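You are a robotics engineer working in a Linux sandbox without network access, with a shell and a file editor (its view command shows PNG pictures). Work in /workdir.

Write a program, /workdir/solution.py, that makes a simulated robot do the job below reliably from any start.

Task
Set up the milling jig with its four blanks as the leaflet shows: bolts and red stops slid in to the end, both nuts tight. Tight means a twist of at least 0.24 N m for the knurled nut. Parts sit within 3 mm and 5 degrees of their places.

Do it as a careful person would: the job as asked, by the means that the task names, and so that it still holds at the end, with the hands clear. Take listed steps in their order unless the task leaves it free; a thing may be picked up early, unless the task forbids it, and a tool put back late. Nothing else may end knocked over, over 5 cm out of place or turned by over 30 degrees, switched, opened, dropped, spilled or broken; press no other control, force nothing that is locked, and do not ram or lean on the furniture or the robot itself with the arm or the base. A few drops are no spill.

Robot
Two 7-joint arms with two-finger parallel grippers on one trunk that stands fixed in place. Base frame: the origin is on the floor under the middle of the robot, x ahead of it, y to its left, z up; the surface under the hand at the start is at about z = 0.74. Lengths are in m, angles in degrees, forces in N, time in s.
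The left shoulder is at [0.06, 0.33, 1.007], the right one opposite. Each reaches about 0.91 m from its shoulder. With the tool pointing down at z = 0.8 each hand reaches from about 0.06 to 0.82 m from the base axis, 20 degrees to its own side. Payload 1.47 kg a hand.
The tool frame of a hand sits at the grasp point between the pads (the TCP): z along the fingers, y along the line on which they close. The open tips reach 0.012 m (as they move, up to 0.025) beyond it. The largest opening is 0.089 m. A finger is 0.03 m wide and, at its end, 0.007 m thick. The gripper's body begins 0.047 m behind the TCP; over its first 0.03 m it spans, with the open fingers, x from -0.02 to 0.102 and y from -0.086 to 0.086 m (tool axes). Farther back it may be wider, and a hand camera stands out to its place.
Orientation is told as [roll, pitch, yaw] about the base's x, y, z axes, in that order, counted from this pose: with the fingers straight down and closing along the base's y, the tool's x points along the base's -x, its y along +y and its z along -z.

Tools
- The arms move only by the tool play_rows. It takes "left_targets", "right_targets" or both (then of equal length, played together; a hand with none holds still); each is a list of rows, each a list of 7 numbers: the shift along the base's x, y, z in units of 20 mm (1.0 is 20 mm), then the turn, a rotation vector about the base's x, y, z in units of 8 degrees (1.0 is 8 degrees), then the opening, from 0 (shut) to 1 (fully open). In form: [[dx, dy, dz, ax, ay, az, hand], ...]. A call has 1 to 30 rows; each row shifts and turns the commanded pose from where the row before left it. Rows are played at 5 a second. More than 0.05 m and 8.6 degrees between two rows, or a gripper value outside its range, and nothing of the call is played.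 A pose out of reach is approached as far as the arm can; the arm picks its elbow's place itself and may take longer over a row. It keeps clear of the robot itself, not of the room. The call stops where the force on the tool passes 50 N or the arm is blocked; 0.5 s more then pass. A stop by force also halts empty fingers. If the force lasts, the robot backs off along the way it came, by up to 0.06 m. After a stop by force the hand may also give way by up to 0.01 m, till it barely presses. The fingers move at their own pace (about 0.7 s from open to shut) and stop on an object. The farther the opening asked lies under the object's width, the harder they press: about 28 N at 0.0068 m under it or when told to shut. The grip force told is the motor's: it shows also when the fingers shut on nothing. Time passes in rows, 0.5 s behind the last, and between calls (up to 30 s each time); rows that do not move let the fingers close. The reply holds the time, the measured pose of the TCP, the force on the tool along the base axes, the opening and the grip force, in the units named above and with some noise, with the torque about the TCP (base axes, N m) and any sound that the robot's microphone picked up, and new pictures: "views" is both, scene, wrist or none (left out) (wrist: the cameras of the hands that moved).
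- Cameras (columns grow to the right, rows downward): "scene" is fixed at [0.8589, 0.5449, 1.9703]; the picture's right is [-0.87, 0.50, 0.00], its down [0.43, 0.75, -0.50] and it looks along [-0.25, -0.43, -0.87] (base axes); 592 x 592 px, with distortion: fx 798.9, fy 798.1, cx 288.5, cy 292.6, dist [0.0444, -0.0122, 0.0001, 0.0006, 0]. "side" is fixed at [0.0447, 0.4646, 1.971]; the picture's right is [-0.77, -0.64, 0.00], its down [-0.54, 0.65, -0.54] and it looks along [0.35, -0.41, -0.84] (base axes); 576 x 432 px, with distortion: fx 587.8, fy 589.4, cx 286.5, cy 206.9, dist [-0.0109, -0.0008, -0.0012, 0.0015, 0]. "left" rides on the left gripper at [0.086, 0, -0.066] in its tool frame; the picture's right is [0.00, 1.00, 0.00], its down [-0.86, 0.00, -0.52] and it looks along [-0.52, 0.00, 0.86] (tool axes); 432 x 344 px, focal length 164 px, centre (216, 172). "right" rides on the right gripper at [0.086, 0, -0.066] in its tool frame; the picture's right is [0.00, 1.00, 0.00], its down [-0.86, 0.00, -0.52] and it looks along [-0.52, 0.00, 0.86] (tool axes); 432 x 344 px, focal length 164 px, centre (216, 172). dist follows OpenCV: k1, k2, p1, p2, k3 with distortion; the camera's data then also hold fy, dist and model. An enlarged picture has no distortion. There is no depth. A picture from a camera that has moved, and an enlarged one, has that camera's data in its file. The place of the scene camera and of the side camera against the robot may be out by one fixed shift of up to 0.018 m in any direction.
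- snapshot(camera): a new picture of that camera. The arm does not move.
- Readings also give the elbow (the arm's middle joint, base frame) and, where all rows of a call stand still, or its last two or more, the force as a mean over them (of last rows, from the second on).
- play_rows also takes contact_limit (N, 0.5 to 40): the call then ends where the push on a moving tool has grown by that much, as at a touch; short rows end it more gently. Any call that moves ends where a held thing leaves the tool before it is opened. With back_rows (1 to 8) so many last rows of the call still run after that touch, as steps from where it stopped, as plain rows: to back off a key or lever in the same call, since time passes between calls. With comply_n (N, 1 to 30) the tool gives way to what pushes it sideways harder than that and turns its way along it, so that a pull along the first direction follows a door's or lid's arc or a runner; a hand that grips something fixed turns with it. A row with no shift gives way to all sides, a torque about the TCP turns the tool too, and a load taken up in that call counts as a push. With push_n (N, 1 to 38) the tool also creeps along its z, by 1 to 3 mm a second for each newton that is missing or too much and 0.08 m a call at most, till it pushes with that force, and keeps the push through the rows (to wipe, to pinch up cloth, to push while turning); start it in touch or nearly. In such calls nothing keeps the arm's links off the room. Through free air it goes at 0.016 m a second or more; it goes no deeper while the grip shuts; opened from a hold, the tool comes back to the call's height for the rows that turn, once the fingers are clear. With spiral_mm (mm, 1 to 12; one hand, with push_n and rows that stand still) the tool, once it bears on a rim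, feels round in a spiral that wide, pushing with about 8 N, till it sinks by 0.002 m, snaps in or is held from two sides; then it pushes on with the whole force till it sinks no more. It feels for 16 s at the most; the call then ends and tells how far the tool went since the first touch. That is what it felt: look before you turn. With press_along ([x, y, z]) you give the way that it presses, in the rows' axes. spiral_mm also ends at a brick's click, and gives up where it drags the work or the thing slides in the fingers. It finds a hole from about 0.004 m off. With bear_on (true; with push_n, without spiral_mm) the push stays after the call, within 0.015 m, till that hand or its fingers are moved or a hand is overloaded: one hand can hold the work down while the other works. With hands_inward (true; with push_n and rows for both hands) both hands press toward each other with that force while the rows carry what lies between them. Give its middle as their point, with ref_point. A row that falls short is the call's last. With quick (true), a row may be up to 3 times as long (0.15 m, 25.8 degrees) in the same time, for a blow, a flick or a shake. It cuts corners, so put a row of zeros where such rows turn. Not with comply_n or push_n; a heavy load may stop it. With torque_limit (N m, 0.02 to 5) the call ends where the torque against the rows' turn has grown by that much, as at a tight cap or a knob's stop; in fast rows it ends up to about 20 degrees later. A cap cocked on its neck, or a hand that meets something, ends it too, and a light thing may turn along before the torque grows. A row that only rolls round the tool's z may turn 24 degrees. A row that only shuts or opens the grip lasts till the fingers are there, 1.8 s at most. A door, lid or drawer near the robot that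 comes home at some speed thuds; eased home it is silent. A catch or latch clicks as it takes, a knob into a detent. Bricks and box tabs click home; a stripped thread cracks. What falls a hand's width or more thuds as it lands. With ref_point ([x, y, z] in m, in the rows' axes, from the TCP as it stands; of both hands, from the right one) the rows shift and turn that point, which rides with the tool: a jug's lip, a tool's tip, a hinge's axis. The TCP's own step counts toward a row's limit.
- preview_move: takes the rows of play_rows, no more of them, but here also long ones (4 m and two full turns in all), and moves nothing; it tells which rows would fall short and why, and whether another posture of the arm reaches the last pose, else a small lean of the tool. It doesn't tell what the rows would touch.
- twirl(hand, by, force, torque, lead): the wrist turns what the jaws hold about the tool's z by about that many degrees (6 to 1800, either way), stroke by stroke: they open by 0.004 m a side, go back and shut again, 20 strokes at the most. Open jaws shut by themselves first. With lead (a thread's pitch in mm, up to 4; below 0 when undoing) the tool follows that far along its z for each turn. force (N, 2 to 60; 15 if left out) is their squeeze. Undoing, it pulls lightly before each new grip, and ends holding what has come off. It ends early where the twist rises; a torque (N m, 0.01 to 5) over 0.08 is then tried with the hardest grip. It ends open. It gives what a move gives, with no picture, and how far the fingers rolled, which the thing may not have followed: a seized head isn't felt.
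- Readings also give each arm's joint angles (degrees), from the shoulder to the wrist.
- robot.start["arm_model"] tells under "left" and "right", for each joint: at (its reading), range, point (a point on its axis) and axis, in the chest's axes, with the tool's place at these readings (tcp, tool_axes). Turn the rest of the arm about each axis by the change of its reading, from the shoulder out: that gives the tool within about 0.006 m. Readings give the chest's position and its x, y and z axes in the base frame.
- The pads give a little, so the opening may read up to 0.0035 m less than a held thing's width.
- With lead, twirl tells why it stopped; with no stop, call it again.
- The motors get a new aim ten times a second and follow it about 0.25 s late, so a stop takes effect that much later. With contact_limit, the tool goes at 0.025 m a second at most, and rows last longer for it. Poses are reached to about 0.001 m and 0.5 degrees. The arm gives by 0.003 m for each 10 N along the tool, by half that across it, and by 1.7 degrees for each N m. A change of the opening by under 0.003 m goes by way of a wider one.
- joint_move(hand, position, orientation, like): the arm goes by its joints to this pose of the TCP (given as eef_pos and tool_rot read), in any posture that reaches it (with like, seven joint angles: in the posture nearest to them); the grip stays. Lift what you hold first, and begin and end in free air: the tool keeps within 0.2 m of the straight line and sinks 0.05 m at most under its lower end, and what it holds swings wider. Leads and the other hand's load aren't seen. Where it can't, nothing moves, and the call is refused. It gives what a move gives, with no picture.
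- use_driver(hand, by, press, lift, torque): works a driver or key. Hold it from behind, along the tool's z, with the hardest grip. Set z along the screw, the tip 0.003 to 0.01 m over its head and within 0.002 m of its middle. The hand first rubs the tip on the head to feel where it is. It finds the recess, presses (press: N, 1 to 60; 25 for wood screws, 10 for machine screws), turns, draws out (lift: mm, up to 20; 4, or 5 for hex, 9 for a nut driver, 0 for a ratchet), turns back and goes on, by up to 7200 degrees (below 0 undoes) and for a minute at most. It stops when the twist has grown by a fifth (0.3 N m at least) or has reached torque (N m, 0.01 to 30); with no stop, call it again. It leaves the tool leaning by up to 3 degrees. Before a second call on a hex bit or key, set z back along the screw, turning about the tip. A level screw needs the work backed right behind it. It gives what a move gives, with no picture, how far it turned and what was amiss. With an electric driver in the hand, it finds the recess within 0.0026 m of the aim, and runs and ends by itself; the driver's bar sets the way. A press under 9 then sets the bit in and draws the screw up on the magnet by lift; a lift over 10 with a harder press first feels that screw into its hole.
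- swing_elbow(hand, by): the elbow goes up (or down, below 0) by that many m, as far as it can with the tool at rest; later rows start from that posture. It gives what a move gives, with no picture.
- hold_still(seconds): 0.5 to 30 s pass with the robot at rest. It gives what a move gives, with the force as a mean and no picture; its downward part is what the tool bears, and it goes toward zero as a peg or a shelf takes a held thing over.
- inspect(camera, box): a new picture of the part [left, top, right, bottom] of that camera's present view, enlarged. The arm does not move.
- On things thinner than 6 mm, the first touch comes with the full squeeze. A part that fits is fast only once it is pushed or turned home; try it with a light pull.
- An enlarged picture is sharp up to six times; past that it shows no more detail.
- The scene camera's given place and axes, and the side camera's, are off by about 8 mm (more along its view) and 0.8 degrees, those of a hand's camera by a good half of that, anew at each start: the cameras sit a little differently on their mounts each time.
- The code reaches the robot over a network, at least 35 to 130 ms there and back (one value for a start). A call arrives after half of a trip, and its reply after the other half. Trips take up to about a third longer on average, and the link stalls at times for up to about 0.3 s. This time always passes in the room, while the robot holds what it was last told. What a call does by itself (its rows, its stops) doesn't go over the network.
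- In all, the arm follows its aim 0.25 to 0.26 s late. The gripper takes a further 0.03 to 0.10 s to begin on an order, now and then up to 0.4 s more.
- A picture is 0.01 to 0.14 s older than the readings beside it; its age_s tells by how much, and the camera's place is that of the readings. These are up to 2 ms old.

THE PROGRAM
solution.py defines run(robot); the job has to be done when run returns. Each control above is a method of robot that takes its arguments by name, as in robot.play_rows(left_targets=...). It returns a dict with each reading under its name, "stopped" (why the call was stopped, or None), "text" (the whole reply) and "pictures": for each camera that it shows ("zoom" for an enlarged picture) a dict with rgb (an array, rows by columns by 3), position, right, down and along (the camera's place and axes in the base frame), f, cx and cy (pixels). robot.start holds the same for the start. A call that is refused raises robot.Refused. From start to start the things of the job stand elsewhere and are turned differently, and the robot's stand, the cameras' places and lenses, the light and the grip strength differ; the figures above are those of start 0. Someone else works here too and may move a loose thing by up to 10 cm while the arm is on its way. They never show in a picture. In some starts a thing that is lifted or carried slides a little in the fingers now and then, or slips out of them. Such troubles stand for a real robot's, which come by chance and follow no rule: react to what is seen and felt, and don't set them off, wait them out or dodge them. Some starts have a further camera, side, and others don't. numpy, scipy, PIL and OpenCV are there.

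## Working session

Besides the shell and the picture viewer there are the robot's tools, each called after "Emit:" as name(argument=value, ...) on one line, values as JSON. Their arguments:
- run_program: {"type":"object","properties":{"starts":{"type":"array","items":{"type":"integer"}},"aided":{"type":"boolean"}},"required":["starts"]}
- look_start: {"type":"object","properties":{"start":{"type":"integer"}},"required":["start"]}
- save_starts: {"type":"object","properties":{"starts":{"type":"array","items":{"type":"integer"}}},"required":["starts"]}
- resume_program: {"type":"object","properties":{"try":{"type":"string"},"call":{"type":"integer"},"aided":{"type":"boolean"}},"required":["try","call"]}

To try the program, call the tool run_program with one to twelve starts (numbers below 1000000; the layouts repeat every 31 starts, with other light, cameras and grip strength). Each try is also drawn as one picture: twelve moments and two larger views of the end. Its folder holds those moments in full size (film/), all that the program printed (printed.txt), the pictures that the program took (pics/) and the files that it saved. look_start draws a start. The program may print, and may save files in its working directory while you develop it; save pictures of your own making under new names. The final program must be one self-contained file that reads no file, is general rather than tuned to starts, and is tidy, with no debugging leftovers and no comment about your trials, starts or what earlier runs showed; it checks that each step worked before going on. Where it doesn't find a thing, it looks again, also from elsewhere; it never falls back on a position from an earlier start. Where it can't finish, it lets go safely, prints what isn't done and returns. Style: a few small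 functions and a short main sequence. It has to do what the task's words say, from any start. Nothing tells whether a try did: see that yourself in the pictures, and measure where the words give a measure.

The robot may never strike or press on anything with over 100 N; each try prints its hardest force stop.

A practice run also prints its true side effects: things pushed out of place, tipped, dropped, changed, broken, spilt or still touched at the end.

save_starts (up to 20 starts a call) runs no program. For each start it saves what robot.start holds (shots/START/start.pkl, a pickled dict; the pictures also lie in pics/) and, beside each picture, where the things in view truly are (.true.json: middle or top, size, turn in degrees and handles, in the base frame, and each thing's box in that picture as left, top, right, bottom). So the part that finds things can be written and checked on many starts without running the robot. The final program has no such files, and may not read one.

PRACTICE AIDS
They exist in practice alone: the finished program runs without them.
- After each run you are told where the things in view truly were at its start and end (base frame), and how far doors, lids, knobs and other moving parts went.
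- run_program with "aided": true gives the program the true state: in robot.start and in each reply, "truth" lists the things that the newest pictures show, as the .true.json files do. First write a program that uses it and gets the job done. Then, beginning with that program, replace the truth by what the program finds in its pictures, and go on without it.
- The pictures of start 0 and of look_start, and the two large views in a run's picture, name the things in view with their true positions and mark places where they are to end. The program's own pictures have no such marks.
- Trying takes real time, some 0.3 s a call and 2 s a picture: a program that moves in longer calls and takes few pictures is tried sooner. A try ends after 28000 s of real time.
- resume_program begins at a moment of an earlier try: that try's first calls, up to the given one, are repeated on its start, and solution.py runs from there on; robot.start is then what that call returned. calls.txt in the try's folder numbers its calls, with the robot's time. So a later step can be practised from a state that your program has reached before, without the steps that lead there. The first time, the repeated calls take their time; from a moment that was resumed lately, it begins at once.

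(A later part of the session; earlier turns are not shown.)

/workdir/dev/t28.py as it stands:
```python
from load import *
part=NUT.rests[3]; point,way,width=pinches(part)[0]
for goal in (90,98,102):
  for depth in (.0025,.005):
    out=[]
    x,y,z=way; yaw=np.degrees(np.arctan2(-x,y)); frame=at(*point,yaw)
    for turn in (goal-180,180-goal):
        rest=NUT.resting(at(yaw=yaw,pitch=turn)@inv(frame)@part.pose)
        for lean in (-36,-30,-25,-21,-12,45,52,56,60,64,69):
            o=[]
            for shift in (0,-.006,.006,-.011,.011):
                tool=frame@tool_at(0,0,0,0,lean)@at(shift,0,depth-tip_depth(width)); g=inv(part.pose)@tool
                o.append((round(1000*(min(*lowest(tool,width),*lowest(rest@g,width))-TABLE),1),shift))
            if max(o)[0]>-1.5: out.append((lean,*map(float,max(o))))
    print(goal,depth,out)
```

```bash
cd /workdir && grep -n "def lying_grasps" -A45 dev/src_026/e_plan.py | head -120; ls runs | grep -c . ; ls runs | tail -30
```

```text
214:def lying_grasps(part):
215-    """Grasps of a toppled part that keep the hand off the table: cost, grasp, width, and how it then rests."""
216-    for point, way, width, turn in axles(part):
217-        rest = part.shape.resting(twisted(part.pose, np.r_[0, 0, 0, way * np.radians(turn)]))
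218-        for (x, y, z), lean in product((way, -way), (-30, -21, -12, 0, 15, 30, 45, 60, 69)):
219-            base = at(*point, np.degrees(np.arctan2(-x, y)), roll=np.degrees(np.arcsin(z))) @ tool_at(0, 0, 0, 0, lean)
220-            for cost, shift, depth in BITES:
221-                tool = base @ at(shift, 0, depth - tip_depth(width))
222-                grasp = inv(part.pose) @ tool
223-                if (min(*lowest(tool, width), *lowest(rest @ grasp, width)) > TABLE + 0.0008
224-                        and clearance(tool, width + 0.002, part.skin) > 0):
225-                    yield cost + max(abs(lean), tilt(rest @ grasp @ DOWN)) / 30000, grasp, width, rest
226-                    break
227-
228-
229-def lying_plans(bench, part, rising, least, suits=lambda pose: True):
230-    """Ways with this much room to take a toppled part and to set it down, turned toward upright or not."""
231-    points, plans = obstacles(bench, part.pose, part, reach=0.3), []
232-    for (cost, grasp, width, rest), arm in product(lying_grasps(part), bench.arms):
233-        if rising == (tilt(rest) < tilt(part.pose) - 1):
234-            space = room(bench, arm, [part.pose], grasp, width, points)
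235-            merit = space - cost - abs(arm.winding(part.pose @ grasp) - 180) / 100000
236-            plans += [(Plan(merit, space, arm, part, grasp, width, None), rest)] * int(space > least)
237-    for plan, rest in sorted(plans, key=lambda pair: -pair[0].merit)[:8]:
238-        if reaches(bench, plan.arm, plan.tool):
239-            for placing in placings(bench, plan, rest):
240-                if suits(placing.seat.pose) and reaches(bench, plan.arm, plan.tool, placing.seat.pose @ plan.grasp):
241-                    yield placing
242-
243-
244-def plan_righting(bench, part, least):
245-    """A way to stand a toppled part up, or else to lay it where that can be done; None if there is none."""
246-    def suits(pose):
247-        return any(lying_plans(without, Thing(part.shape, pose), True, 0.003))
248-
249-    without = bench.imagined(other for other in bench.loose if other is not part)
250-    return next(chain(lying_plans(bench, part, True, least), lying_plans(bench, part, False, least, suits)), None)
251-
252-
253-def plan_clearing(bench, part):
254-    """A way to set aside a standing part that keeps the hands from a toppled one."""
255-    standing = [other for other in bench.loose if not other.toppled]
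256-    plan = standing and plan_righting(bench.imagined(set(bench.loose) - set(standing)), part, 0.003)
257-    if plan:
258-        aside = plan_aside(bench, min(standing, key=lambda other: clearance(plan.tool, plan.width, other.skin)))
259-        return aside if aside and aside.room > -0.003 else None
79
024_start40
024_start41
024_start43
024_start45
024_start46
025_start38
026_start62
026_start63
026_start64
026_start65
026_start66
026_start67
026_start68
026_start69
026_start70
026_start71
026_start72
026_start73
027_start100
027_start74
027_start75
027_start76
027_start77
027_start93
027_start94
027_start95
027_start96
027_start97
027_start98
027_start99
```

```bash
cd /workdir && sed -n 190,213p dev/src_026/e_plan.py; cd dev && python t28.py; grep -h "PLAN nut" ../runs/026_start*/log.txt | grep ASIDE | cut -c1-150 | head -20
```

```text
def plan_release(bench):
    """A way to set the load down on a free spot: upright, or else as it hangs."""
    arm, shape = bench.arm, bench.arm.load.shape
    plan = Plan(0, 0, arm, Thing(shape, arm.pose @ arm.load.pose), inv(arm.load.pose), arm.width, None)
    for turned in (at(yaw=angles(plan.part.pose)[0]), plan.part.pose):
        for placing in placings(bench, plan, shape.resting(turned)):
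            if reaches(bench, arm, placing.seat.pose @ plan.grasp):
                return placing
    raise Trouble(f"there is no free spot for the {shape.name}")


def axles(part):
    """Lines along which the fingers can close on a toppled part: point, direction, width, and the turn to give it."""
    shape, axis, lean = part.shape, part.pose[:3, 2], tilt(part.pose)
    (x, z), reserve = shape.grip, 0.007 if lean > 170 else 0.004
    ways = [at(yaw=turn)[:3, 0] for turn in range(0, 360, 45)] if lean > 170 else [np.cross(axis, UP)]
    for way, turn in product(ways, (lean - shape.settles if lean < 100 else 90, 0)):
        width = shape.widths[-1 if abs(way @ part.pose[:3, 0]) > 0.5 * norm(way) else 0]
        yield apply(part.pose, [x, 0, min(z + 0.008, shape.height - reserve)]), way / norm(way), width, turn
    if abs(lean - 90) < 20 and shape is not BOLT:
        yield apply(part.pose, [x, 0, shape.height / 2]), axis, shape.height, 0


90 0.0025 [(52, -0.3, 0.011), (56, 0.2, 0.011), (60, 0.2, 0.011), (64, 0.2, 0.011)]
90 0.005 [(56, -1.2, 0.011), (60, -1.1, 0.011), (64, -0.9, 0.011)]
98 0.0025 [(45, 0.3, 0.011), (52, 0.2, 0.011), (56, 0.2, 0.011), (60, 0.2, 0.011), (64, 0.2, 0.011), (-25, -1.2, -0.006), (-21, -0.9, -0.006)]
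98 0.005 [(52, -1.3, 0.011), (56, -1.2, 0.011), (60, -1.1, 0.011), (64, -0.9, 0.011)]
102 0.0025 [(45, 0.3, 0.011), (52, 0.2, 0.011), (56, 0.2, 0.011), (60, 0.2, 0.011), (64, 0.2, 0.011), (-36, -0.4, -0.011), (-25, -1.2, -0.006), (-21, -0.7, -0.006), (-12, -0.7, 0.0)]
102 0.005 [(52, -1.3, 0.011), (56, -1.2, 0.011), (60, -1.1, 0.011), (64, -0.9, 0.011)]
 2353 3115  513 PLAN nut    right room  7.0 from [ 0.675 -0.439] yaw  170 lean  0 w 36 shift 0 psi 180 -> [ 0.383 -0.071] yaw -140 psi 182 ASIDE
 2395 3156  524 PLAN nut    right room  7.0 from [ 0.643 -0.445] yaw   90 lean 60 w 36 shift 10 psi 100 -> [ 0.463 -0.36 ] yaw   90 psi  96 ASIDE
 2461 3221  544 PLAN nut    right room  7.0 from [ 0.641 -0.444] yaw   90 lean 60 w 36 shift 10 psi 100 -> [ 0.463 -0.36 ] yaw   90 psi  96 ASIDE
 2513 3267  550 PLAN nut    right room  7.0 from [ 0.463 -0.361] yaw   87 lean 60 w 36 shift 3 psi  88 -> [ 0.463 -0.271] yaw   87 psi  81 ASIDE
 2562 3314  562 PLAN nut    right room  7.0 from [ 0.463 -0.323] yaw  -90 lean 60 w 36 shift 10 psi 271 -> [ 0.463 -0.261] yaw  -90 psi 260 ASIDE
 2602 3355  572 PLAN nut    right room  7.0 from [ 0.471 -0.281] yaw -142 lean 21 w 36 shift 3 psi 211 -> [ 0.463 -0.231] yaw -142 psi 205 ASIDE
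 2697 3458  590 PLAN nut    right room  7.0 from [ 0.43 -0.23] yaw  -90 lean 60 w 36 shift 10 psi 257 -> [ 0.423 -0.181] yaw  -90 psi 247 ASIDE
 2744 3508  606 PLAN nut    right room  7.0 from [ 0.43  -0.226] yaw  -90 lean 60 w 36 shift 10 psi 257 -> [ 0.423 -0.181] yaw  -90 psi 247 ASIDE
 2790 3564  613 PLAN nut    right room  7.0 from [ 0.435 -0.181] yaw  -89 lean 60 w 36 shift 3 psi 254 -> [ 0.423 -0.191] yaw  -89 psi 249 ASIDE
 2940 3711  633 PLAN nut    right room  7.0 from [ 0.571 -0.311] yaw  -90 lean 60 w 36 shift 10 psi 270 -> [ 0.463 -0.221] yaw  -90 psi 255 ASIDE
 2986 3756  641 PLAN nut    right room  7.0 from [ 0.464 -0.219] yaw  -89 lean 60 w 36 shift 3 psi 261 -> [ 0.423 -0.191] yaw  -89 psi 249 ASIDE
```

```bash
cd /workdir && grep -l " 2395 3156  524 PLAN" runs/026_start*/log.txt; f=$(grep -l " 2395 3156  524 PLAN" runs/026_start*/log.txt); awk '$1>=2395 && $1<=2470' $f | grep -v "scatter\|preview\|seen\|fit " | cut -c1-230 | head -50
```

```text
runs/026_start63/log.txt
 2395 3154  523       . play_rows {'right_targets': 25} [ 358.8 -560.6 1019.4] [-90.   -0.    0.4] F [-0.3 -0.4  1.5] M [0.01 0.02 0.01] o 0.0099 j [ -31  -19   -6  127   -2   72 -126] 
 2395 3156  524 PLAN nut    right room  7.0 from [ 0.643 -0.445] yaw   90 lean 60 w 36 shift 10 psi 100 -> [ 0.463 -0.36 ] yaw   90 psi  96 ASIDE
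 2402 3160  524       . play_rows {'right_targets': 26} [ 642.3 -433.1  911. ] [89.6 60.  -0.5] F [ 0.3 -0.2  0.5] M [ 0.02  0.02 -0.03] o 0.0461 j [-119  -69  104   97    6   56   89] 
 2402 3161  524    gone []
 2405 3163  524       . play_rows {'right_targets': 12} [ 641.7 -433.5  985.1] [89.7  0.  -0.1] F [-1.  -0.4  0.4] M [0.02 0.01 0.02] o 0.0461 j [-148  -37  120   81   32   80   61] 
 2409 3165  524       . joint_move {'hand': 'right'} [ 642.2 -433.   985. ] [89.5 -0.2 -0.2] F [ 0.9  0.7 -0.2] M [-0.01  0.    0.  ] o 0.0461 j [-7 24 -3 82  1 74 79] 
 2412 3167  524       . play_rows {'right_targets': 10} [ 643.2 -433.   912.9] [90.1 60.3 -0. ] F [ 0.   0.5 -0.5] M [-0.01 -0.02 -0.02] o 0.0461 j [ 22  35 -16  93 -54  74 123] 
 2413 3168  524       . play_rows {'right_targets': 5} [ 641.9 -434.1  802.7] [90.3 59.9  0.4] F [ 0.7  0.6 -0.2] M [-0.02 -0.03  0.03] o 0.0461 j [ 21  47 -16  92 -53  67 132] 
 2413 3169  524    measure nut [0.2602 0.3169 0.    ] 1.033e-12 0.4997
 2413 3169  524       pic d208_measure_nut
 2415 3170  524       . play_rows {'right_targets': 2} [ 642.4 -433.9  788. ] [90.3 59.8  0.4] F [-1.2 -0.3 -0.3] M [-0.02 -0.01 -0.03] o 0.0461 j [ 21  49 -16  92 -53  66 132] 
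 2418 3172  524       . play_rows {'right_targets': 15, 'contact_limit': 3} [ 643.5 -432.7  767. ] [90.3 59.8  0.4] F [0.2 0.4 0.2] M [ 0.03 -0.04  0.02] o 0.0461 j [ 21  52 -16  90 -53  65 134] 
 2420 3173  524       . play_rows {'right_targets': 1} [ 643.4 -432.7  767.2] [90.3 59.8  0.3] F [ 0.4 -0.6 -0.6] M [-0.02 -0.02 -0.01] o 0.0353 j [ 21  52 -16  90 -53  65 134] 
 2420 3173  524 TROUBLE === DROP 28 nut row 4
 2422 3175  524       . play_rows {'right_targets': 11} [ 621.2 -424.7  912.4] [90.9 48.9  0.6] F [ 0.3 -0.7  0.4] M [-0.02 -0.02  0.  ] o 0.0005 j [ 20  28 -15 100 -46  68 119] 
 2422 3175  524         | heard: thud
 2422 3175  524 TROUBLE a nut slipped out of the right hand
 2424 3176  524       . play_rows {'right_targets': 1} [ 621.2 -424.7  912.3] [90.9 49.   0.6] F [ 0.6 -0.4  0.2] M [-0.01  0.02  0.  ] o 0.0107 j [ 20  28 -15 100 -46  68 119] 
 2425 3176  524       . play_rows {'right_targets': 2} [ 622.  -425.   945.7] [90.8 48.9  0.6] F [ 0.4 -0.4 -1.3] M [-0.01  0.03  0.02] o 0.0107 j [ 20  25 -15  98 -46  71 116] 
 2425 3178  524    gone []
 2437 3191  532       . play_rows {'right_targets': 20} [ 667.1 -451.6  928.9] [-131.1    0.1    0.1] F [ 0.1  0.7 -0.5] M [0.   0.   0.02] o 0.0107 j [-18  32   9  80  -5  69 -58] 
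 2437 3192  532    gone []
 2445 3202  538       . play_rows {'right_targets': 5} [ 643.5 -442.   930.2] [-111.3    0.1    0.3] F [0.2 1.8 0.2] M [0.01 0.03 0.01] o 0.0107 j [-20  26  12  88  -6  66 -76] 
 2450 3206  538       . play_rows {'right_targets': 22} [ 643.7 -441.5  930.2] [88.6  0.2 -0.1] F [-1.4  0.7 -0.3] M [-0.03  0.02 -0.01] o 0.0107 j [ -2  26 -10  88   5  66  77] 
 2450 3212  543    recognise nut [ 0.6405 -0.4444  0.7496] 180 180 [0.384 0.3502 0.1848 0.6905]
 2450 3212  543       pic d209_recognise_nut
 2450 3212  543       pic d210_recognise_nut
 2450 3212  543    found nut [ 0.6405 -0.4444] 180
 2450 3212  543 missing []
 2461 3218  543       . play_rows {'right_targets': 25} [ 359.5 -561.8 1020.5] [-89.9   0.2  -0.1] F [0.3 0.6 0. ] M [0.01 0.01 0.02] o 0.0107 j [ -14  -20  -20  126   -7   73 -122] 
 2461 3221  544 PLAN nut    right room  7.0 from [ 0.641 -0.444] yaw   90 lean 60 w 36 shift 10 psi 100 -> [ 0.463 -0.36 ] yaw   90 psi  96 ASIDE
 2468 3224  544       . play_rows {'right_targets': 26} [ 640.1 -433.4  912.5] [89.6 59.8 -0.3] F [-0.2  0.6  0. ] M [0.01 0.01 0.01] o 0.0459 j [-121  -60  111   97   -7   56   97] 
 2468 3226  544    gone []
```

```bash
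cd /workdir && grep -h "bolt end" runs/02[04]_*/log.txt runs/02[67]_*/log.txt | sed 's/.*bolt end//' | tr -d '[]' | awk '{d=sqrt($1*$1+$2*$2); printf "%.1f %.2f\n", d, $4}' > /tmp/be.txt; python - <<'E'
import numpy as np
a=np.loadtxt('/tmp/be.txt'); print(len(a))
for lo,hi in ((0,.25),(.25,.3),(.3,.35),(.35,.4),(.4,.5),(.5,.6),(.6,1)):
    m=(a[:,1]>=lo)&(a[:,1]<hi); print(lo,hi,m.sum(),np.sort(a[m,0])[[0,len(a[m])//2,-1]] if m.any() else '', np.sort(a[m,0])[-6:])
E
grep -n "bolt end\|lowered to\|SPIRAL\|TROUBLE\|PLAN nut\|PLAN washer\|PLAN clamp\|pic .*sight_nut" runs/027_start98/log.txt | cut -c1-170 | tail -50 | head -40
```

```text
166
0 0.25 5 [1.9 4.2 4.2] [1.9 4.2 4.2 4.2 4.2]
0.25 0.3 1 [0.4 0.4 0.4] [0.4]
0.3 0.35 5 [0.5 0.5 3.4] [0.5 0.5 0.5 1.7 3.4]
0.35 0.4 17 [0.2 0.7 2.2] [0.9 0.9 1.1 1.4 1.5 2.2]
0.4 0.5 66 [0.1 0.6 2.1] [1.7 1.8 2.  2.  2.1 2.1]
0.5 0.6 69 [0.1 0.6 3. ] [1.6 1.6 1.8 2.1 2.3 3. ]
0.6 1 3 [0.5 0.6 0.7] [0.5 0.6 0.7]
917:  772 1581  225    lowered to [ 1.2521  0.1038 -0.9151]
957:  797 1622  227    lowered to [ 1.056  -0.7822  5.877 ]
960:  799 1626  227    lowered to [ 1.2702 -0.7764 -0.7226]
985:  818 1649  228 TROUBLE === DROP 6 blank row 12
989:  824 1653  228 TROUBLE a blank slipped out of the right hand
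1416: 1110 2270  350    lowered to [ 0.4075 -0.8457  0.2081]
1456: 1134 2305  352    lowered to [0.8251 0.0715 0.6651]
1498: 1165 2340  354    lowered to [ 1.2311 -0.8488  0.2069]
1538: 1195 2377  356    lowered to [ 0.8284 -0.4768  0.0854]
1545: 1199 2382  356 PLAN clamp  right room  7.0 from [ 0.624 -0.456] yaw  176 lean  0 w 72 shift 0 psi 188 -> [ 0.536 -0.013] yaw -180 psi 146 
1573: 1220 2406  357    bolt end [ 0.5051 -0.2946  0.    ] 0.4257
1579: 1226 2414  357    lowered to [0.1549 0.0535 0.0476]
1586: 1228 2418  358 PLAN clamp  right room  7.0 from [ 0.355 -0.279] yaw -146 lean  0 w 72 shift 0 psi 204 -> [ 0.537 -0.193] yaw -180 psi 164 
1602: 1240 2434  359 TROUBLE === DROP 7 clamp row 5
1606: 1243 2437  359 TROUBLE a clamp slipped out of the right hand
1623: 1255 2470  366 PLAN clamp  right room  7.0 from [ 0.351 -0.282] yaw -137 lean  0 w 72 shift 0 psi 213 -> [ 0.537 -0.193] yaw -180 psi 164 
1649: 1276 2494  368    bolt end [0.4517 0.0793 0.    ] 0.5606
1655: 1283 2500  368    lowered to [ 0.1689 -1.6898  0.4211]
1662: 1286 2507  369 PLAN washer right room  7.0 from [ 0.347 -0.537] yaw  140 lean  0 w 25 shift 0 psi 175 -> [ 0.536 -0.013] yaw -150 psi 176 
1688: 1303 2527  370    bolt end [0.4417 0.0348 0.    ] 0.3515
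1694: 1308 2533  370    lowered to [ 1.1851  0.5851 -0.8088]
1701: 1311 2537  370 PLAN washer right room  7.0 from [ 0.404 -0.407] yaw  170 lean  0 w 25 shift 0 psi 182 -> [ 0.537 -0.193] yaw -160 psi 184 
1717: 1322 2549  371 TROUBLE === DROP 8 washer row 11
1720: 1327 2552  371 TROUBLE a washer slipped out of the right hand
1769: 1381 2637  386 PLAN washer right room  4.3 from [ 0.401 -0.209] yaw -111 lean 12 w 25 shift 2 psi 228 -> [ 0.366 -0.186] yaw -111 psi 224 ASIDE
1783: 1393 2650  387 TROUBLE === DROP 9 washer row 4
1787: 1396 2653  387 TROUBLE a washer slipped out of the right hand
1810: 1415 2686  393 PLAN washer left  room  3.3 from [ 0.403 -0.209] yaw   59 lean 30 w 25 shift 3 psi 116 -> [ 0.365 -0.185] yaw   59 psi 119 ASIDE
1873: 1484 2771  403 PLAN washer right room  7.0 from [ 0.366 -0.186] yaw -150 lean  0 w 25 shift 0 psi 184 -> [ 0.537 -0.193] yaw -160 psi 184 
1897: 1500 2790  404    bolt end [0.5986 0.0832 0.    ] 0.4333
1903: 1506 2798  404    lowered to [ 0.1618 -0.2375  0.2745]
1910: 1508 2802  404 PLAN nut    right room  7.0 from [ 0.459 -0.474] yaw  160 lean  0 w 36 shift 0 psi 179 -> [ 0.536 -0.013] yaw -150 psi 176 
1936: 1524 2825  405    bolt end [0.35   0.1814 0.    ] 0.419
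1937: 1524 2825  405       pic d135_sight_nut
1942: 1529 2832  405    lowered to [ 1.329   0.7816 -0.6162]
2011: 1752 3094  407 PLAN nut    right room  7.0 from [ 0.445 -0.537] yaw  150 lean  0 w 36 shift 0 psi 177 -> [ 0.537 -0.193] yaw -170 psi 174 
2039: 1769 3114  408    bolt end [ 0.5077 -0.0773  0.    ] 0.3097
2040: 1769 3114  408       pic d141_sight_nut
2045: 1774 3119  408    lowered to [ 4.0811  0.929  -2.0347]
2121: 2334 3616  409 TROUBLE a nut doesn't get tight
```

```bash
cd /workdir && python dev/brief.py 027_start75 | cut -c1-170 | head -70; cat dev/show.py | head -40
```

```text
== 027_start75
  76    !! missing []
  76 bolt   r r7.0 L0 w10 s0 |m 0.2,-0.4 1d q0.76
 123    !! TROUBLE === DROP 1 bolt row 11
 128    !! | heard: thud
 128    !! TROUBLE a bolt slipped out of the right hand
 275    !! recognise bolt [0.8114 0.4754 0.7474] 93 1.204 [0.1526 0.1761 0.1885]
 379    !! recognise bolt [ 0.5334 -0.702   0.7474] 93 90.08 [0.07757 0.1369 0.1637]
 412    !! recognise bolt [0.7948 0.43   0.7496] 96 -86.86 [0.04126 0.1796 0.1733]
 477    !! rummage bolt [ 0.4934 -0.0463  0.777 ] [ 0.5203 -0.0094  0.7619] 59 [0.3931 0.4197 -0.01143]
 515    !! rummage bolt [ 0.4134 -0.0463  0.777 ] [ 0.4368 -0.0561  0.7487] 55 [0.07501 0.1211 0.3271]
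 564    !! rummage bolt [ 0.4934 -0.1263  0.777 ] [ 0.5046 -0.169   0.7895] 67 [0.4522 0.5371 0.6418]
 599    !! rummage again [ 0.5048 -0.1691  0.7893] 66 [0.4049 0.4666 0.628 0.4814 0.4237]
 599    !! found bolt astray
 599    !! missing []
 604 bolt   l r7.0 L15 w10 s0 ASIDE |m 0.4,0.1 -0d q0.50 |h -1.6,0.4,0.0 5,0,-0 q0.46/0.43/0.36 set 0.5,-0.2,0.8
 649    !! recognise bolt [ 0.3238 -0.1645  0.7895] 0 154 [0.6968 0.154 0.1665]
 649    !! found bolt [ 0.3238 -0.1645] 0
 649 bolt   r r7.0 L0 w10 s0 |m 0.2,-0.2 -0d q0.74 |h 0.9,0.5,0.0 1,-0,0 q0.58/0.56/0.51 j0.4 q0.87 apr 0.0,2.6,0.6 sli -71.6,-1.6,0.9 sli -71.7,-1.1,0.8 sli -71.0,0.3,0.
 731 bolt   r r7.0 L0 w10 s0 |m 0.4,0.6 2d q0.69 |h -0.2,0.3,-0.0 1,-0,-0 q0.64/0.59/0.53 j0.1 q0.91 apr 0.2,-0.1,-0.6 sli -73.0,0.2,-0.7 sli -71.8,0.1,-0.7 sli 0.8,0.5,-
 784 stop   r r7.0 L0 w16 s0 ASIDE |m 0.6,1.2 -1d q0.55
 800    !! TROUBLE === DROP 2 stop row 4
 803    !! | heard: thud
 803    !! TROUBLE a stop slipped out of the right hand
 825    !! recognise stop [ 0.4843 -0.2971  0.748 ] 98 86.82 [0.3058 0.6366 0.4146 0.3068 0.2968 0.2667]
 825    !! found stop [ 0.4647 -0.296 ] 98
 825    !! missing []
 852 stop   r r7.0 L0 w16 s4 ASIDE |m 1.0,-0.6 -0d q0.50 |h -0.4,-0.2,0.0 2,-0,-0 q0.51/0.37/0.35 set 0.8,0.1,-0.6
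 886    !! recognise stop [ 0.4848 -0.3237  0.748 ] 98 -2.672 [0.3238 0.6531 0.3821 0.1935 0.218 0.1691]
 886    !! found stop [ 0.4857 -0.304 ] 98
 910 stop   r r7.0 L60 w16 s7 ASIDE |m 0.2,-1.4 -0d q0.62 |h -0.9,0.2,-0.0 -0,0,-0 q0.59/0.49/0.44 set 0.1,0.0,-0.6
 943    !! recognise stop [ 0.4858 -0.3264  0.7599] 0 43.19 [0.6535 0.2296 0.2633 0.1759 0.1934 0.2279]
 943    !! found stop [ 0.4858 -0.3264] 0
 943 stop   r r7.0 L0 w11 s0 |m -0.4,0.1 -0d q0.71 |h -0.3,-0.2,0.0 -0,0,-0 q0.46/0.41/0.39 j0.7 q0.85 apr 0.1,-0.2,0.6 sli 0.1,-0.3,0.8 |m 0.5,-0.7 -2d q0.61
1002 stop   r r6.9 L0 w16 s0 ASIDE |m -0.1,0.0 -1d q0.62 |h -1.6,-0.2,2.2 -0,-0,0 q0.50/0.51/0.45 set 1.1,0.3,-2.6
1040    !! recognise stop [ 0.3648 -0.0462  0.7599] 0 0.2477 [0.6499 0.2448 0.2303 0.1783 0.1893 0.2642]
1040    !! found stop [ 0.3648 -0.0462] 0
1040 stop   r r7.0 L0 w11 s0 |m 0.3,0.5 -0d q0.69 |h -0.3,0.3,0.0 -0,0,0 q0.65/0.60/0.54 j0.6 q0.86 apr -0.1,0.3,0.6 sli 0.5,-0.3,0.5 |m 0.4,-0.2 -1d q0.64
1092 pin    r r7.0 L12 w16 s0 |m -0.0,0.3 0d q0.79
1112    !! . play_rows {'right_targets': 18} [ 741.3 -258.6  941. ] [-179.9   12.5   -0.1] F [0.4 0.  2.4] M [ 0.    0.06 -0.01] o 0 j [ 35  45 -46  72  34  64 -11] stopp
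1112    !! TROUBLE a pin slipped out of the right hand
1128    !! recognise pin [ 0.7527 -0.2853  0.7479] 90 -128.2 [0.1128 0.7376]
1128    !! found pin [ 0.7678 -0.2661] 90
1128    !! missing []
1133 pin    r r7.0 L30 w16 s1 ASIDE |m -0.8,0.1 0d q0.75 |h -0.2,0.3,0.0 -0,0,0 q0.69/0.64/0.55 set 0.5,0.3,-0.6
1178    !! recognise pin [ 0.4837 -0.3232  0.7645] 0 0 [0.8254 0.1802]
1178    !! found pin [ 0.4837 -0.3232] 0
1178 pin    r r7.0 L0 w16 s0 |m 0.6,0.2 0d q0.80 |h -0.2,-0.1,-0.0 -0,-0,0 q0.64/0.61/0.52 j0.6 q0.89 low 0.2,0.8,0.1 |m -0.2,0.0 0d q0.76
1206 liner  r r7.0 L0 w44 s0 |m 1.2,0.5 0d q0.82 |h 0.4,0.3,-0.0 0,-0,-0 q0.75/0.71/0.65 j0.5 q0.84 low 0.2,-0.1,-0.3 |m 0.5,0.3 0d q0.87
1232 liner  l r7.0 L0 w44 s0 |m 0.1,0.5 0d q0.84 |h 0.2,0.1,0.0 -0,-0,0 q0.79/0.73/0.66 j0.7 q0.79 low 0.1,0.0,17.7 low 0.2,-0.0,0.3 |m 0.1,-0.2 0d q0.90
1265 liner  l r7.0 L0 w44 s0 |m 0.1,0.4 0d q0.83
1278    !! TROUBLE === DROP 3 liner row 10
1282    !! | heard: thud
1282    !! TROUBLE a liner slipped out of the left hand
1295    !! recognise liner [0.4671 0.1692 0.7619] 90 147.2 [0.2673 0.793]
1295    !! found liner [0.481  0.1603] 90
1295    !! missing []
1305 liner  r r3.2 L60 w44 s3 ASIDE |m -0.6,1.0 0d q0.70 |h -2.5,0.1,0.0 0,-0,-0 q0.61/0.59/0.49 set 0.0,0.1,-0.2
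1362    !! recognise liner [0.3643 0.1145 0.7565] 0 0 [0.8752 0.3776]
1362    !! found liner [0.3643 0.1145] 0
1362 liner  l r7.0 L0 w44 s0 |m -5.6,2.2 0d q0.43 |h -2.1,0.0,0.0 -0,-0,-0 q0.70/0.65/0.59 j0.5 q0.77 low 0.7,0.1,0.2 |m 0.5,-0.2 0d q0.89
1393 liner  l r7.0 L0 w44 s0 |m 0.4,0.2 0d q0.75 |h 0.4,0.1,-0.0 -0,0,-0 q0.76/0.73/0.66 j0.5 q0.79 low 0.2,-0.8,0.7 |m -0.0,-0.6 0d q0.86
1417 blank  l r7.0 L12 w58 s0 |m 0.4,0.3 0d q0.75
1430    !! TROUBLE === DROP 4 blank row 15
1436    !! TROUBLE a blank slipped out of the left hand
1446    !! recognise blank [0.6511 0.0345 0.7705] 180 -180 [0.2855 0.1581 0.6154]
1446    !! found blank [0.6511 0.0345] 180
1446    !! missing []
1457 blank  r r7.0 L0 w58 s6 ASIDE |m 1.1,0.8 -0d q0.59 |h 0.1,0.4,0.0 -0,-0,-0 q0.61/0.60/0.55 set 0.9,-0.2,-0.2
1494    !! recognise blank [0.3643 0.0346 0.7705] 180 -180 [0.3214 0.2078 0.6163]
"""show.py cols scale files.pkl... : overlays"""
from load import *
def loadd(f):
    d,items=pickle.load(open(f,'rb'))
    a=Arm(FakeRobot(),d['arm']); a.mount,a.frame,a.wood=d['mount'],d['frame'],d['wood']
    sh=lambda n:getattr(S,n.upper())
    return mkview(d,a,False),[(sh(n),p,[Thing(sh(m),q) for m,q in o]) for n,p,o in items]
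if __name__=='__main__':
    ims=[]
    for f in sys.argv[3:]:
        v,items=loadd(f); im=draw(v,items,int(sys.argv[2]))
        cv2.putText(im,f.split('/')[-1][:-4],(4,14),0,.5,(255,255,255)); ims.append(im)
    mont(ims,int(sys.argv[1]),'/workdir/pics/m.png')
```

```bash
cd /workdir && python dev/brief.py 027_start75 | cut -c1-260 | sed -n 71,110p; sed -n 2030,2056p runs/027_start98/log.txt | cut -c1-250; cd dev; python show.py 2 2 ../runs/027_start98/d135_sight_nut.pkl ../runs/027_start98/d141_sight_nut.pkl
```

```text
1494    !! found blank [0.3643 0.0346] 180
1504 blank  r r7.0 L30 w58 s11 ASIDE |m -0.5,0.8 0d q0.65 |h -3.5,1.3,0.0 0,-0,0 q0.34/0.31/0.30 set -0.4,-1.1,-4.7
1548    !! recognise blank [0.3658 0.0332 0.7634] 76 -43.66 [0.06281 0.6845 0.1316]
1548    !! found blank [0.3443 0.0537] 76
1558 blank  r r7.0 L30 w58 s6 ASIDE |m 0.4,0.3 0d q0.64
1573    !! TROUBLE === DROP 5 blank row 7
1577    !! | heard: thud
1577    !! TROUBLE a blank slipped out of the right hand
1589    !! recognise blank [ 0.3537 -0.0932  0.7634] 76 -6.173 [0.09008 0.6367 0.08936]
1589    !! found blank [ 0.3242 -0.09  ] 76
1589    !! missing []
1599 blank  l r7.0 L30 w58 s6 ASIDE |m -0.3,-0.2 -0d q0.69 |h -1.0,-0.0,0.6 -0,-0,0 q0.40/0.46/0.44 set -0.5,-1.0,0.0
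1636    !! recognise blank [ 0.3629 -0.0454  0.7705] 0 0 [0.8449 0.1991 0.2769]
1636    !! found blank [ 0.3629 -0.0454] 0
1636 blank  r r7.0 L0 w58 s0 |m 0.7,-0.0 0d q0.77 |h 0.0,0.7,1.0 0,0,0 q0.66/0.67/0.60 j0.4 q0.81 low 0.7,-0.5,-0.6 |m 0.5,-0.3 0d q0.84
1676 blank  l r7.0 L0 w58 s0 |m 0.6,0.1 0d q0.76 |h -0.2,-0.1,-0.0 0,-0,0 q0.71/0.66/0.60 j0.4 q0.79 low 0.5,0.1,3.7 low 0.6,0.2,3.7 low 0.7,-0.8,3.7
1729    !! | the left tool went since the first touch: [-0.0018, 0.0016, -0.0004]
       SPIRAL -1.5,1.3,3.2 low -1.2,1.3,3.0 |h 2.8,0.2,2.8 0,-2,-1 q0.39/0.43/0.59 j0.2 q0.78 low 0.5,-0.1,0.1 |m 0.0,-0.0 0d q0.81
1748 blank  l r7.0 L0 w58 s0 |m 0.0,0.1 0d q0.76 |h 0.3,-0.1,-0.0 0,-0,0 q0.72/0.67/0.61 j0.5 q0.76 low -0.2,0.7,0.1 |m -0.9,0.5 0d q0.78
1774 blank  l r6.4 L0 w58 s5 |m 0.1,-0.4 0d q0.70 |h 0.1,-0.6,0.0 0,0,0 q0.70/0.65/0.58 j0.3 q0.78 low 0.3,-0.3,-0.2 |m 0.1,-0.2 0d q0.63
1809 clamp  r r7.0 L0 w72 s0 |m 0.8,-0.5 0d q0.85 |h 0.9,0.9,0.0 -0,-0,0 q0.82/0.80/0.73 j0.4 q0.86 b3.2,1.0 q0.31 low 0.4,0.7,1.6 |m 1.5,2.0 -0d q0.83
1842 clamp  l r7.0 L0 w72 s0 |m 0.3,-0.2 0d q0.81
1861    !! TROUBLE === DROP 6 clamp row 5
1864    !! TROUBLE a clamp slipped out of the left hand
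1884    !! recognise clamp [ 0.3003 -0.2849  0.747 ] 0 3.969 [0.7157 0.2912]
1884    !! found clamp [ 0.3003 -0.2849] 0
1884    !! missing []
1884 clamp  l r7.0 L0 w72 s0 |m 0.4,0.2 1d q0.78 |h -1.3,-0.2,3.1 -0,-0,0 q0.61/0.79/0.72 j0.4 q0.86 b0.5,-0.3 q0.59 low -0.2,-0.1,-0.4 |m 0.2,-0.4 0d q0.82
1918 washer r r7.0 L0 w25 s0 |m 1.0,-0.3 0d q0.78 |h -0.2,0.4,0.0 -0,-0,0 q0.70/0.66/0.55 j0.9 q0.78 b-1.8,-0.6 q0.20 low 0.8,-0.1,24.5 low 0.8,0.9,24.6 low 0.9,1.9,3.4
1966    !! | the right tool went since the first touch: [0.0079, 0.0018, -0.0026]
       SPIRAL 8.7,3.8,0.4 low 8.6,3.7,0.4 |m 7.8,3.3 0d q0.54 |m 1.3,5.4 0d q0.18 |m 8.2,3.8 0d q0.79
1978    !! TROUBLE a washer doesn't sit right
1979    !! missing []
       |m 7.7,3.8 0d q0.63 |m 1.4,4.7 0d q0.14 |m 8.3,3.7 0d q0.80
1988    !! TROUBLE a washer doesn't sit right
1989    !! missing []
       |m 6.9,4.1 0d q0.37 |m 6.8,6.1 0d q0.16 |m 8.2,3.9 0d q0.79
1998    !! TROUBLE a washer doesn't sit right
1999    !! missing []
       |m 8.1,3.8 0d q0.79 |m 6.2,5.9 0d q0.12 |m 8.4,3.7 0d q0.77
 1769 3112  407         scatter [-0.8  0.4  0.  -0.1 -0.1 -0.1] 1
 1769 3113  407       fit 0 [0.1665 0.3473 0.    ] [-0. -0.  0.] 0.6775
 1769 3113  407       fit 0.05 [-0.3872  0.3587  0.6103] [-0. -0.  0.] 0.6393
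 1769 3113  408       fit 0.12 [0.075  0.3589 0.2676] [ 0.0014 -0.3809 -0.2203] 0.5631
 1769 3113  408       fit 0.12 [0.0757 0.3589 0.2672] [ 0.0014 -0.381  -0.2204] 0.5631
 1769 3113  408       fit 0.12 [0.0744 0.3589 0.2681] [ 0.0013 -0.3806 -0.2201] 0.5631
 1769 3113  408    hold nut [0.1665 0.3473 0.    ] [-0. -0.  0.] [0.6775 0.6393 0.5631]
 1769 3113  408       pic d140_hold_nut
 1769 3114  408    jig [ 0.1807 -0.1948  0.4647] -0.0411 0.8185
 1769 3114  408    bolt end [ 0.5077 -0.0773  0.    ] 0.3097
 1769 3114  408       pic d141_sight_nut
 1771 3116  408       . play_rows {'right_targets': 2} [ 536.1 -192.6  899.5] [-170.2    0.1   -0. ] F [ 0.4 -0.3 -1. ] M [-0.01  0.02 -0.01] o 0.0351 j [  5  10  12 116  -2  54   8] 
 1771 3116  408         scatter [ 0.9 -0.4 -0.  -0.1 -0.   0.2] 2
 1774 3119  408       . play_rows {'right_targets': 14, 'contact_limit': 12} [ 541.  -192.1  883.3] [-170.3    0.5    0.1] F [ 1.1 -0.2 -0.4] M [ 0.01 -0.03 -0.02] o 0.0349 j [  5  12  12 117  -3  51   9] stopped in row 14 (right hand): TOUCH
 1774 3119  408         scatter [-4.4 -0.8  0.  -0.   0.4  0.2] 3
 1774 3119  408    lowered to [ 4.0811  0.929  -2.0347]
 1803 3144  408       . twirl {'hand': 'right', 'by': 400, 'force': 15, 'torque': 0.335, 'lead': 1.5} [ 536.4 -191.3  883.8] [149.9   0.6   0.1] F [-0.1  0.2 -0.2] M [0.04 0.02 0.  ] o 0.0531 j [ 11  11   6 118  -2  51  48] 
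 1803 3144  408         | fingers rolled: 400.0 | strokes: 4
 1804 3145  408       . play_rows {'right_targets': 1} [ 536.4 -191.3  883.8] [149.9   0.6   0.1] F [ 0.3 -0.2  0.1] M [-0.02  0.   -0.01] o 0.0512 j [ 11  11   6 118  -2  51  48] 
 1804 3145  408         scatter [0. 0. 0. 0. 0. 0.] 1
 1806 3147  408       . play_rows {'right_targets': 8} [ 541.1 -192.1  882. ] [-170.5    0.4    0.3] F [ 0.4 -0.1  0.3] M [-0.02  0.   -0.04] o 0.0512 j [  8  12   9 117  -3  51   9] 
 1806 3147  408         scatter [-0.1  0.   0.   0.2 -0.1  0.2] 1
 1807 3147  408       . play_rows {'right_targets': 1} [ 541.1 -192.2  882.1] [-170.5    0.4    0.3] F [ 0.7 -0.4 -0.9] M [-0.02  0.01  0.01] o 0.0463 j [  8  12   9 117  -3  51   9] 
 1807 3147  408         scatter [-0.1  0.1 -0.   0.1 -0.   0.1] 2
 1808 3148  408       . play_rows {'right_targets': 2} [ 542.1 -191.8  912.1] [-170.5    0.5    0.3] F [ 0.2 -0.4 -0.3] M [0.03 0.01 0.02] o 0.0461 j [  7  10   9 114  -2  56   8] 
 1808 3148  408         scatter [-1.  -0.4 -0.  -0.   0.1 -0. ] 2
 1814 3152  408       . play_rows {'right_targets': 23} [ 452.3 -192.   912.2] [-0.1  0.1  0.2] F [ 0.4  0.7 -0.6] M [ 0.06  0.   -0.03] o 0 j [   6   -6   13  132    2   53 -162] 
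```

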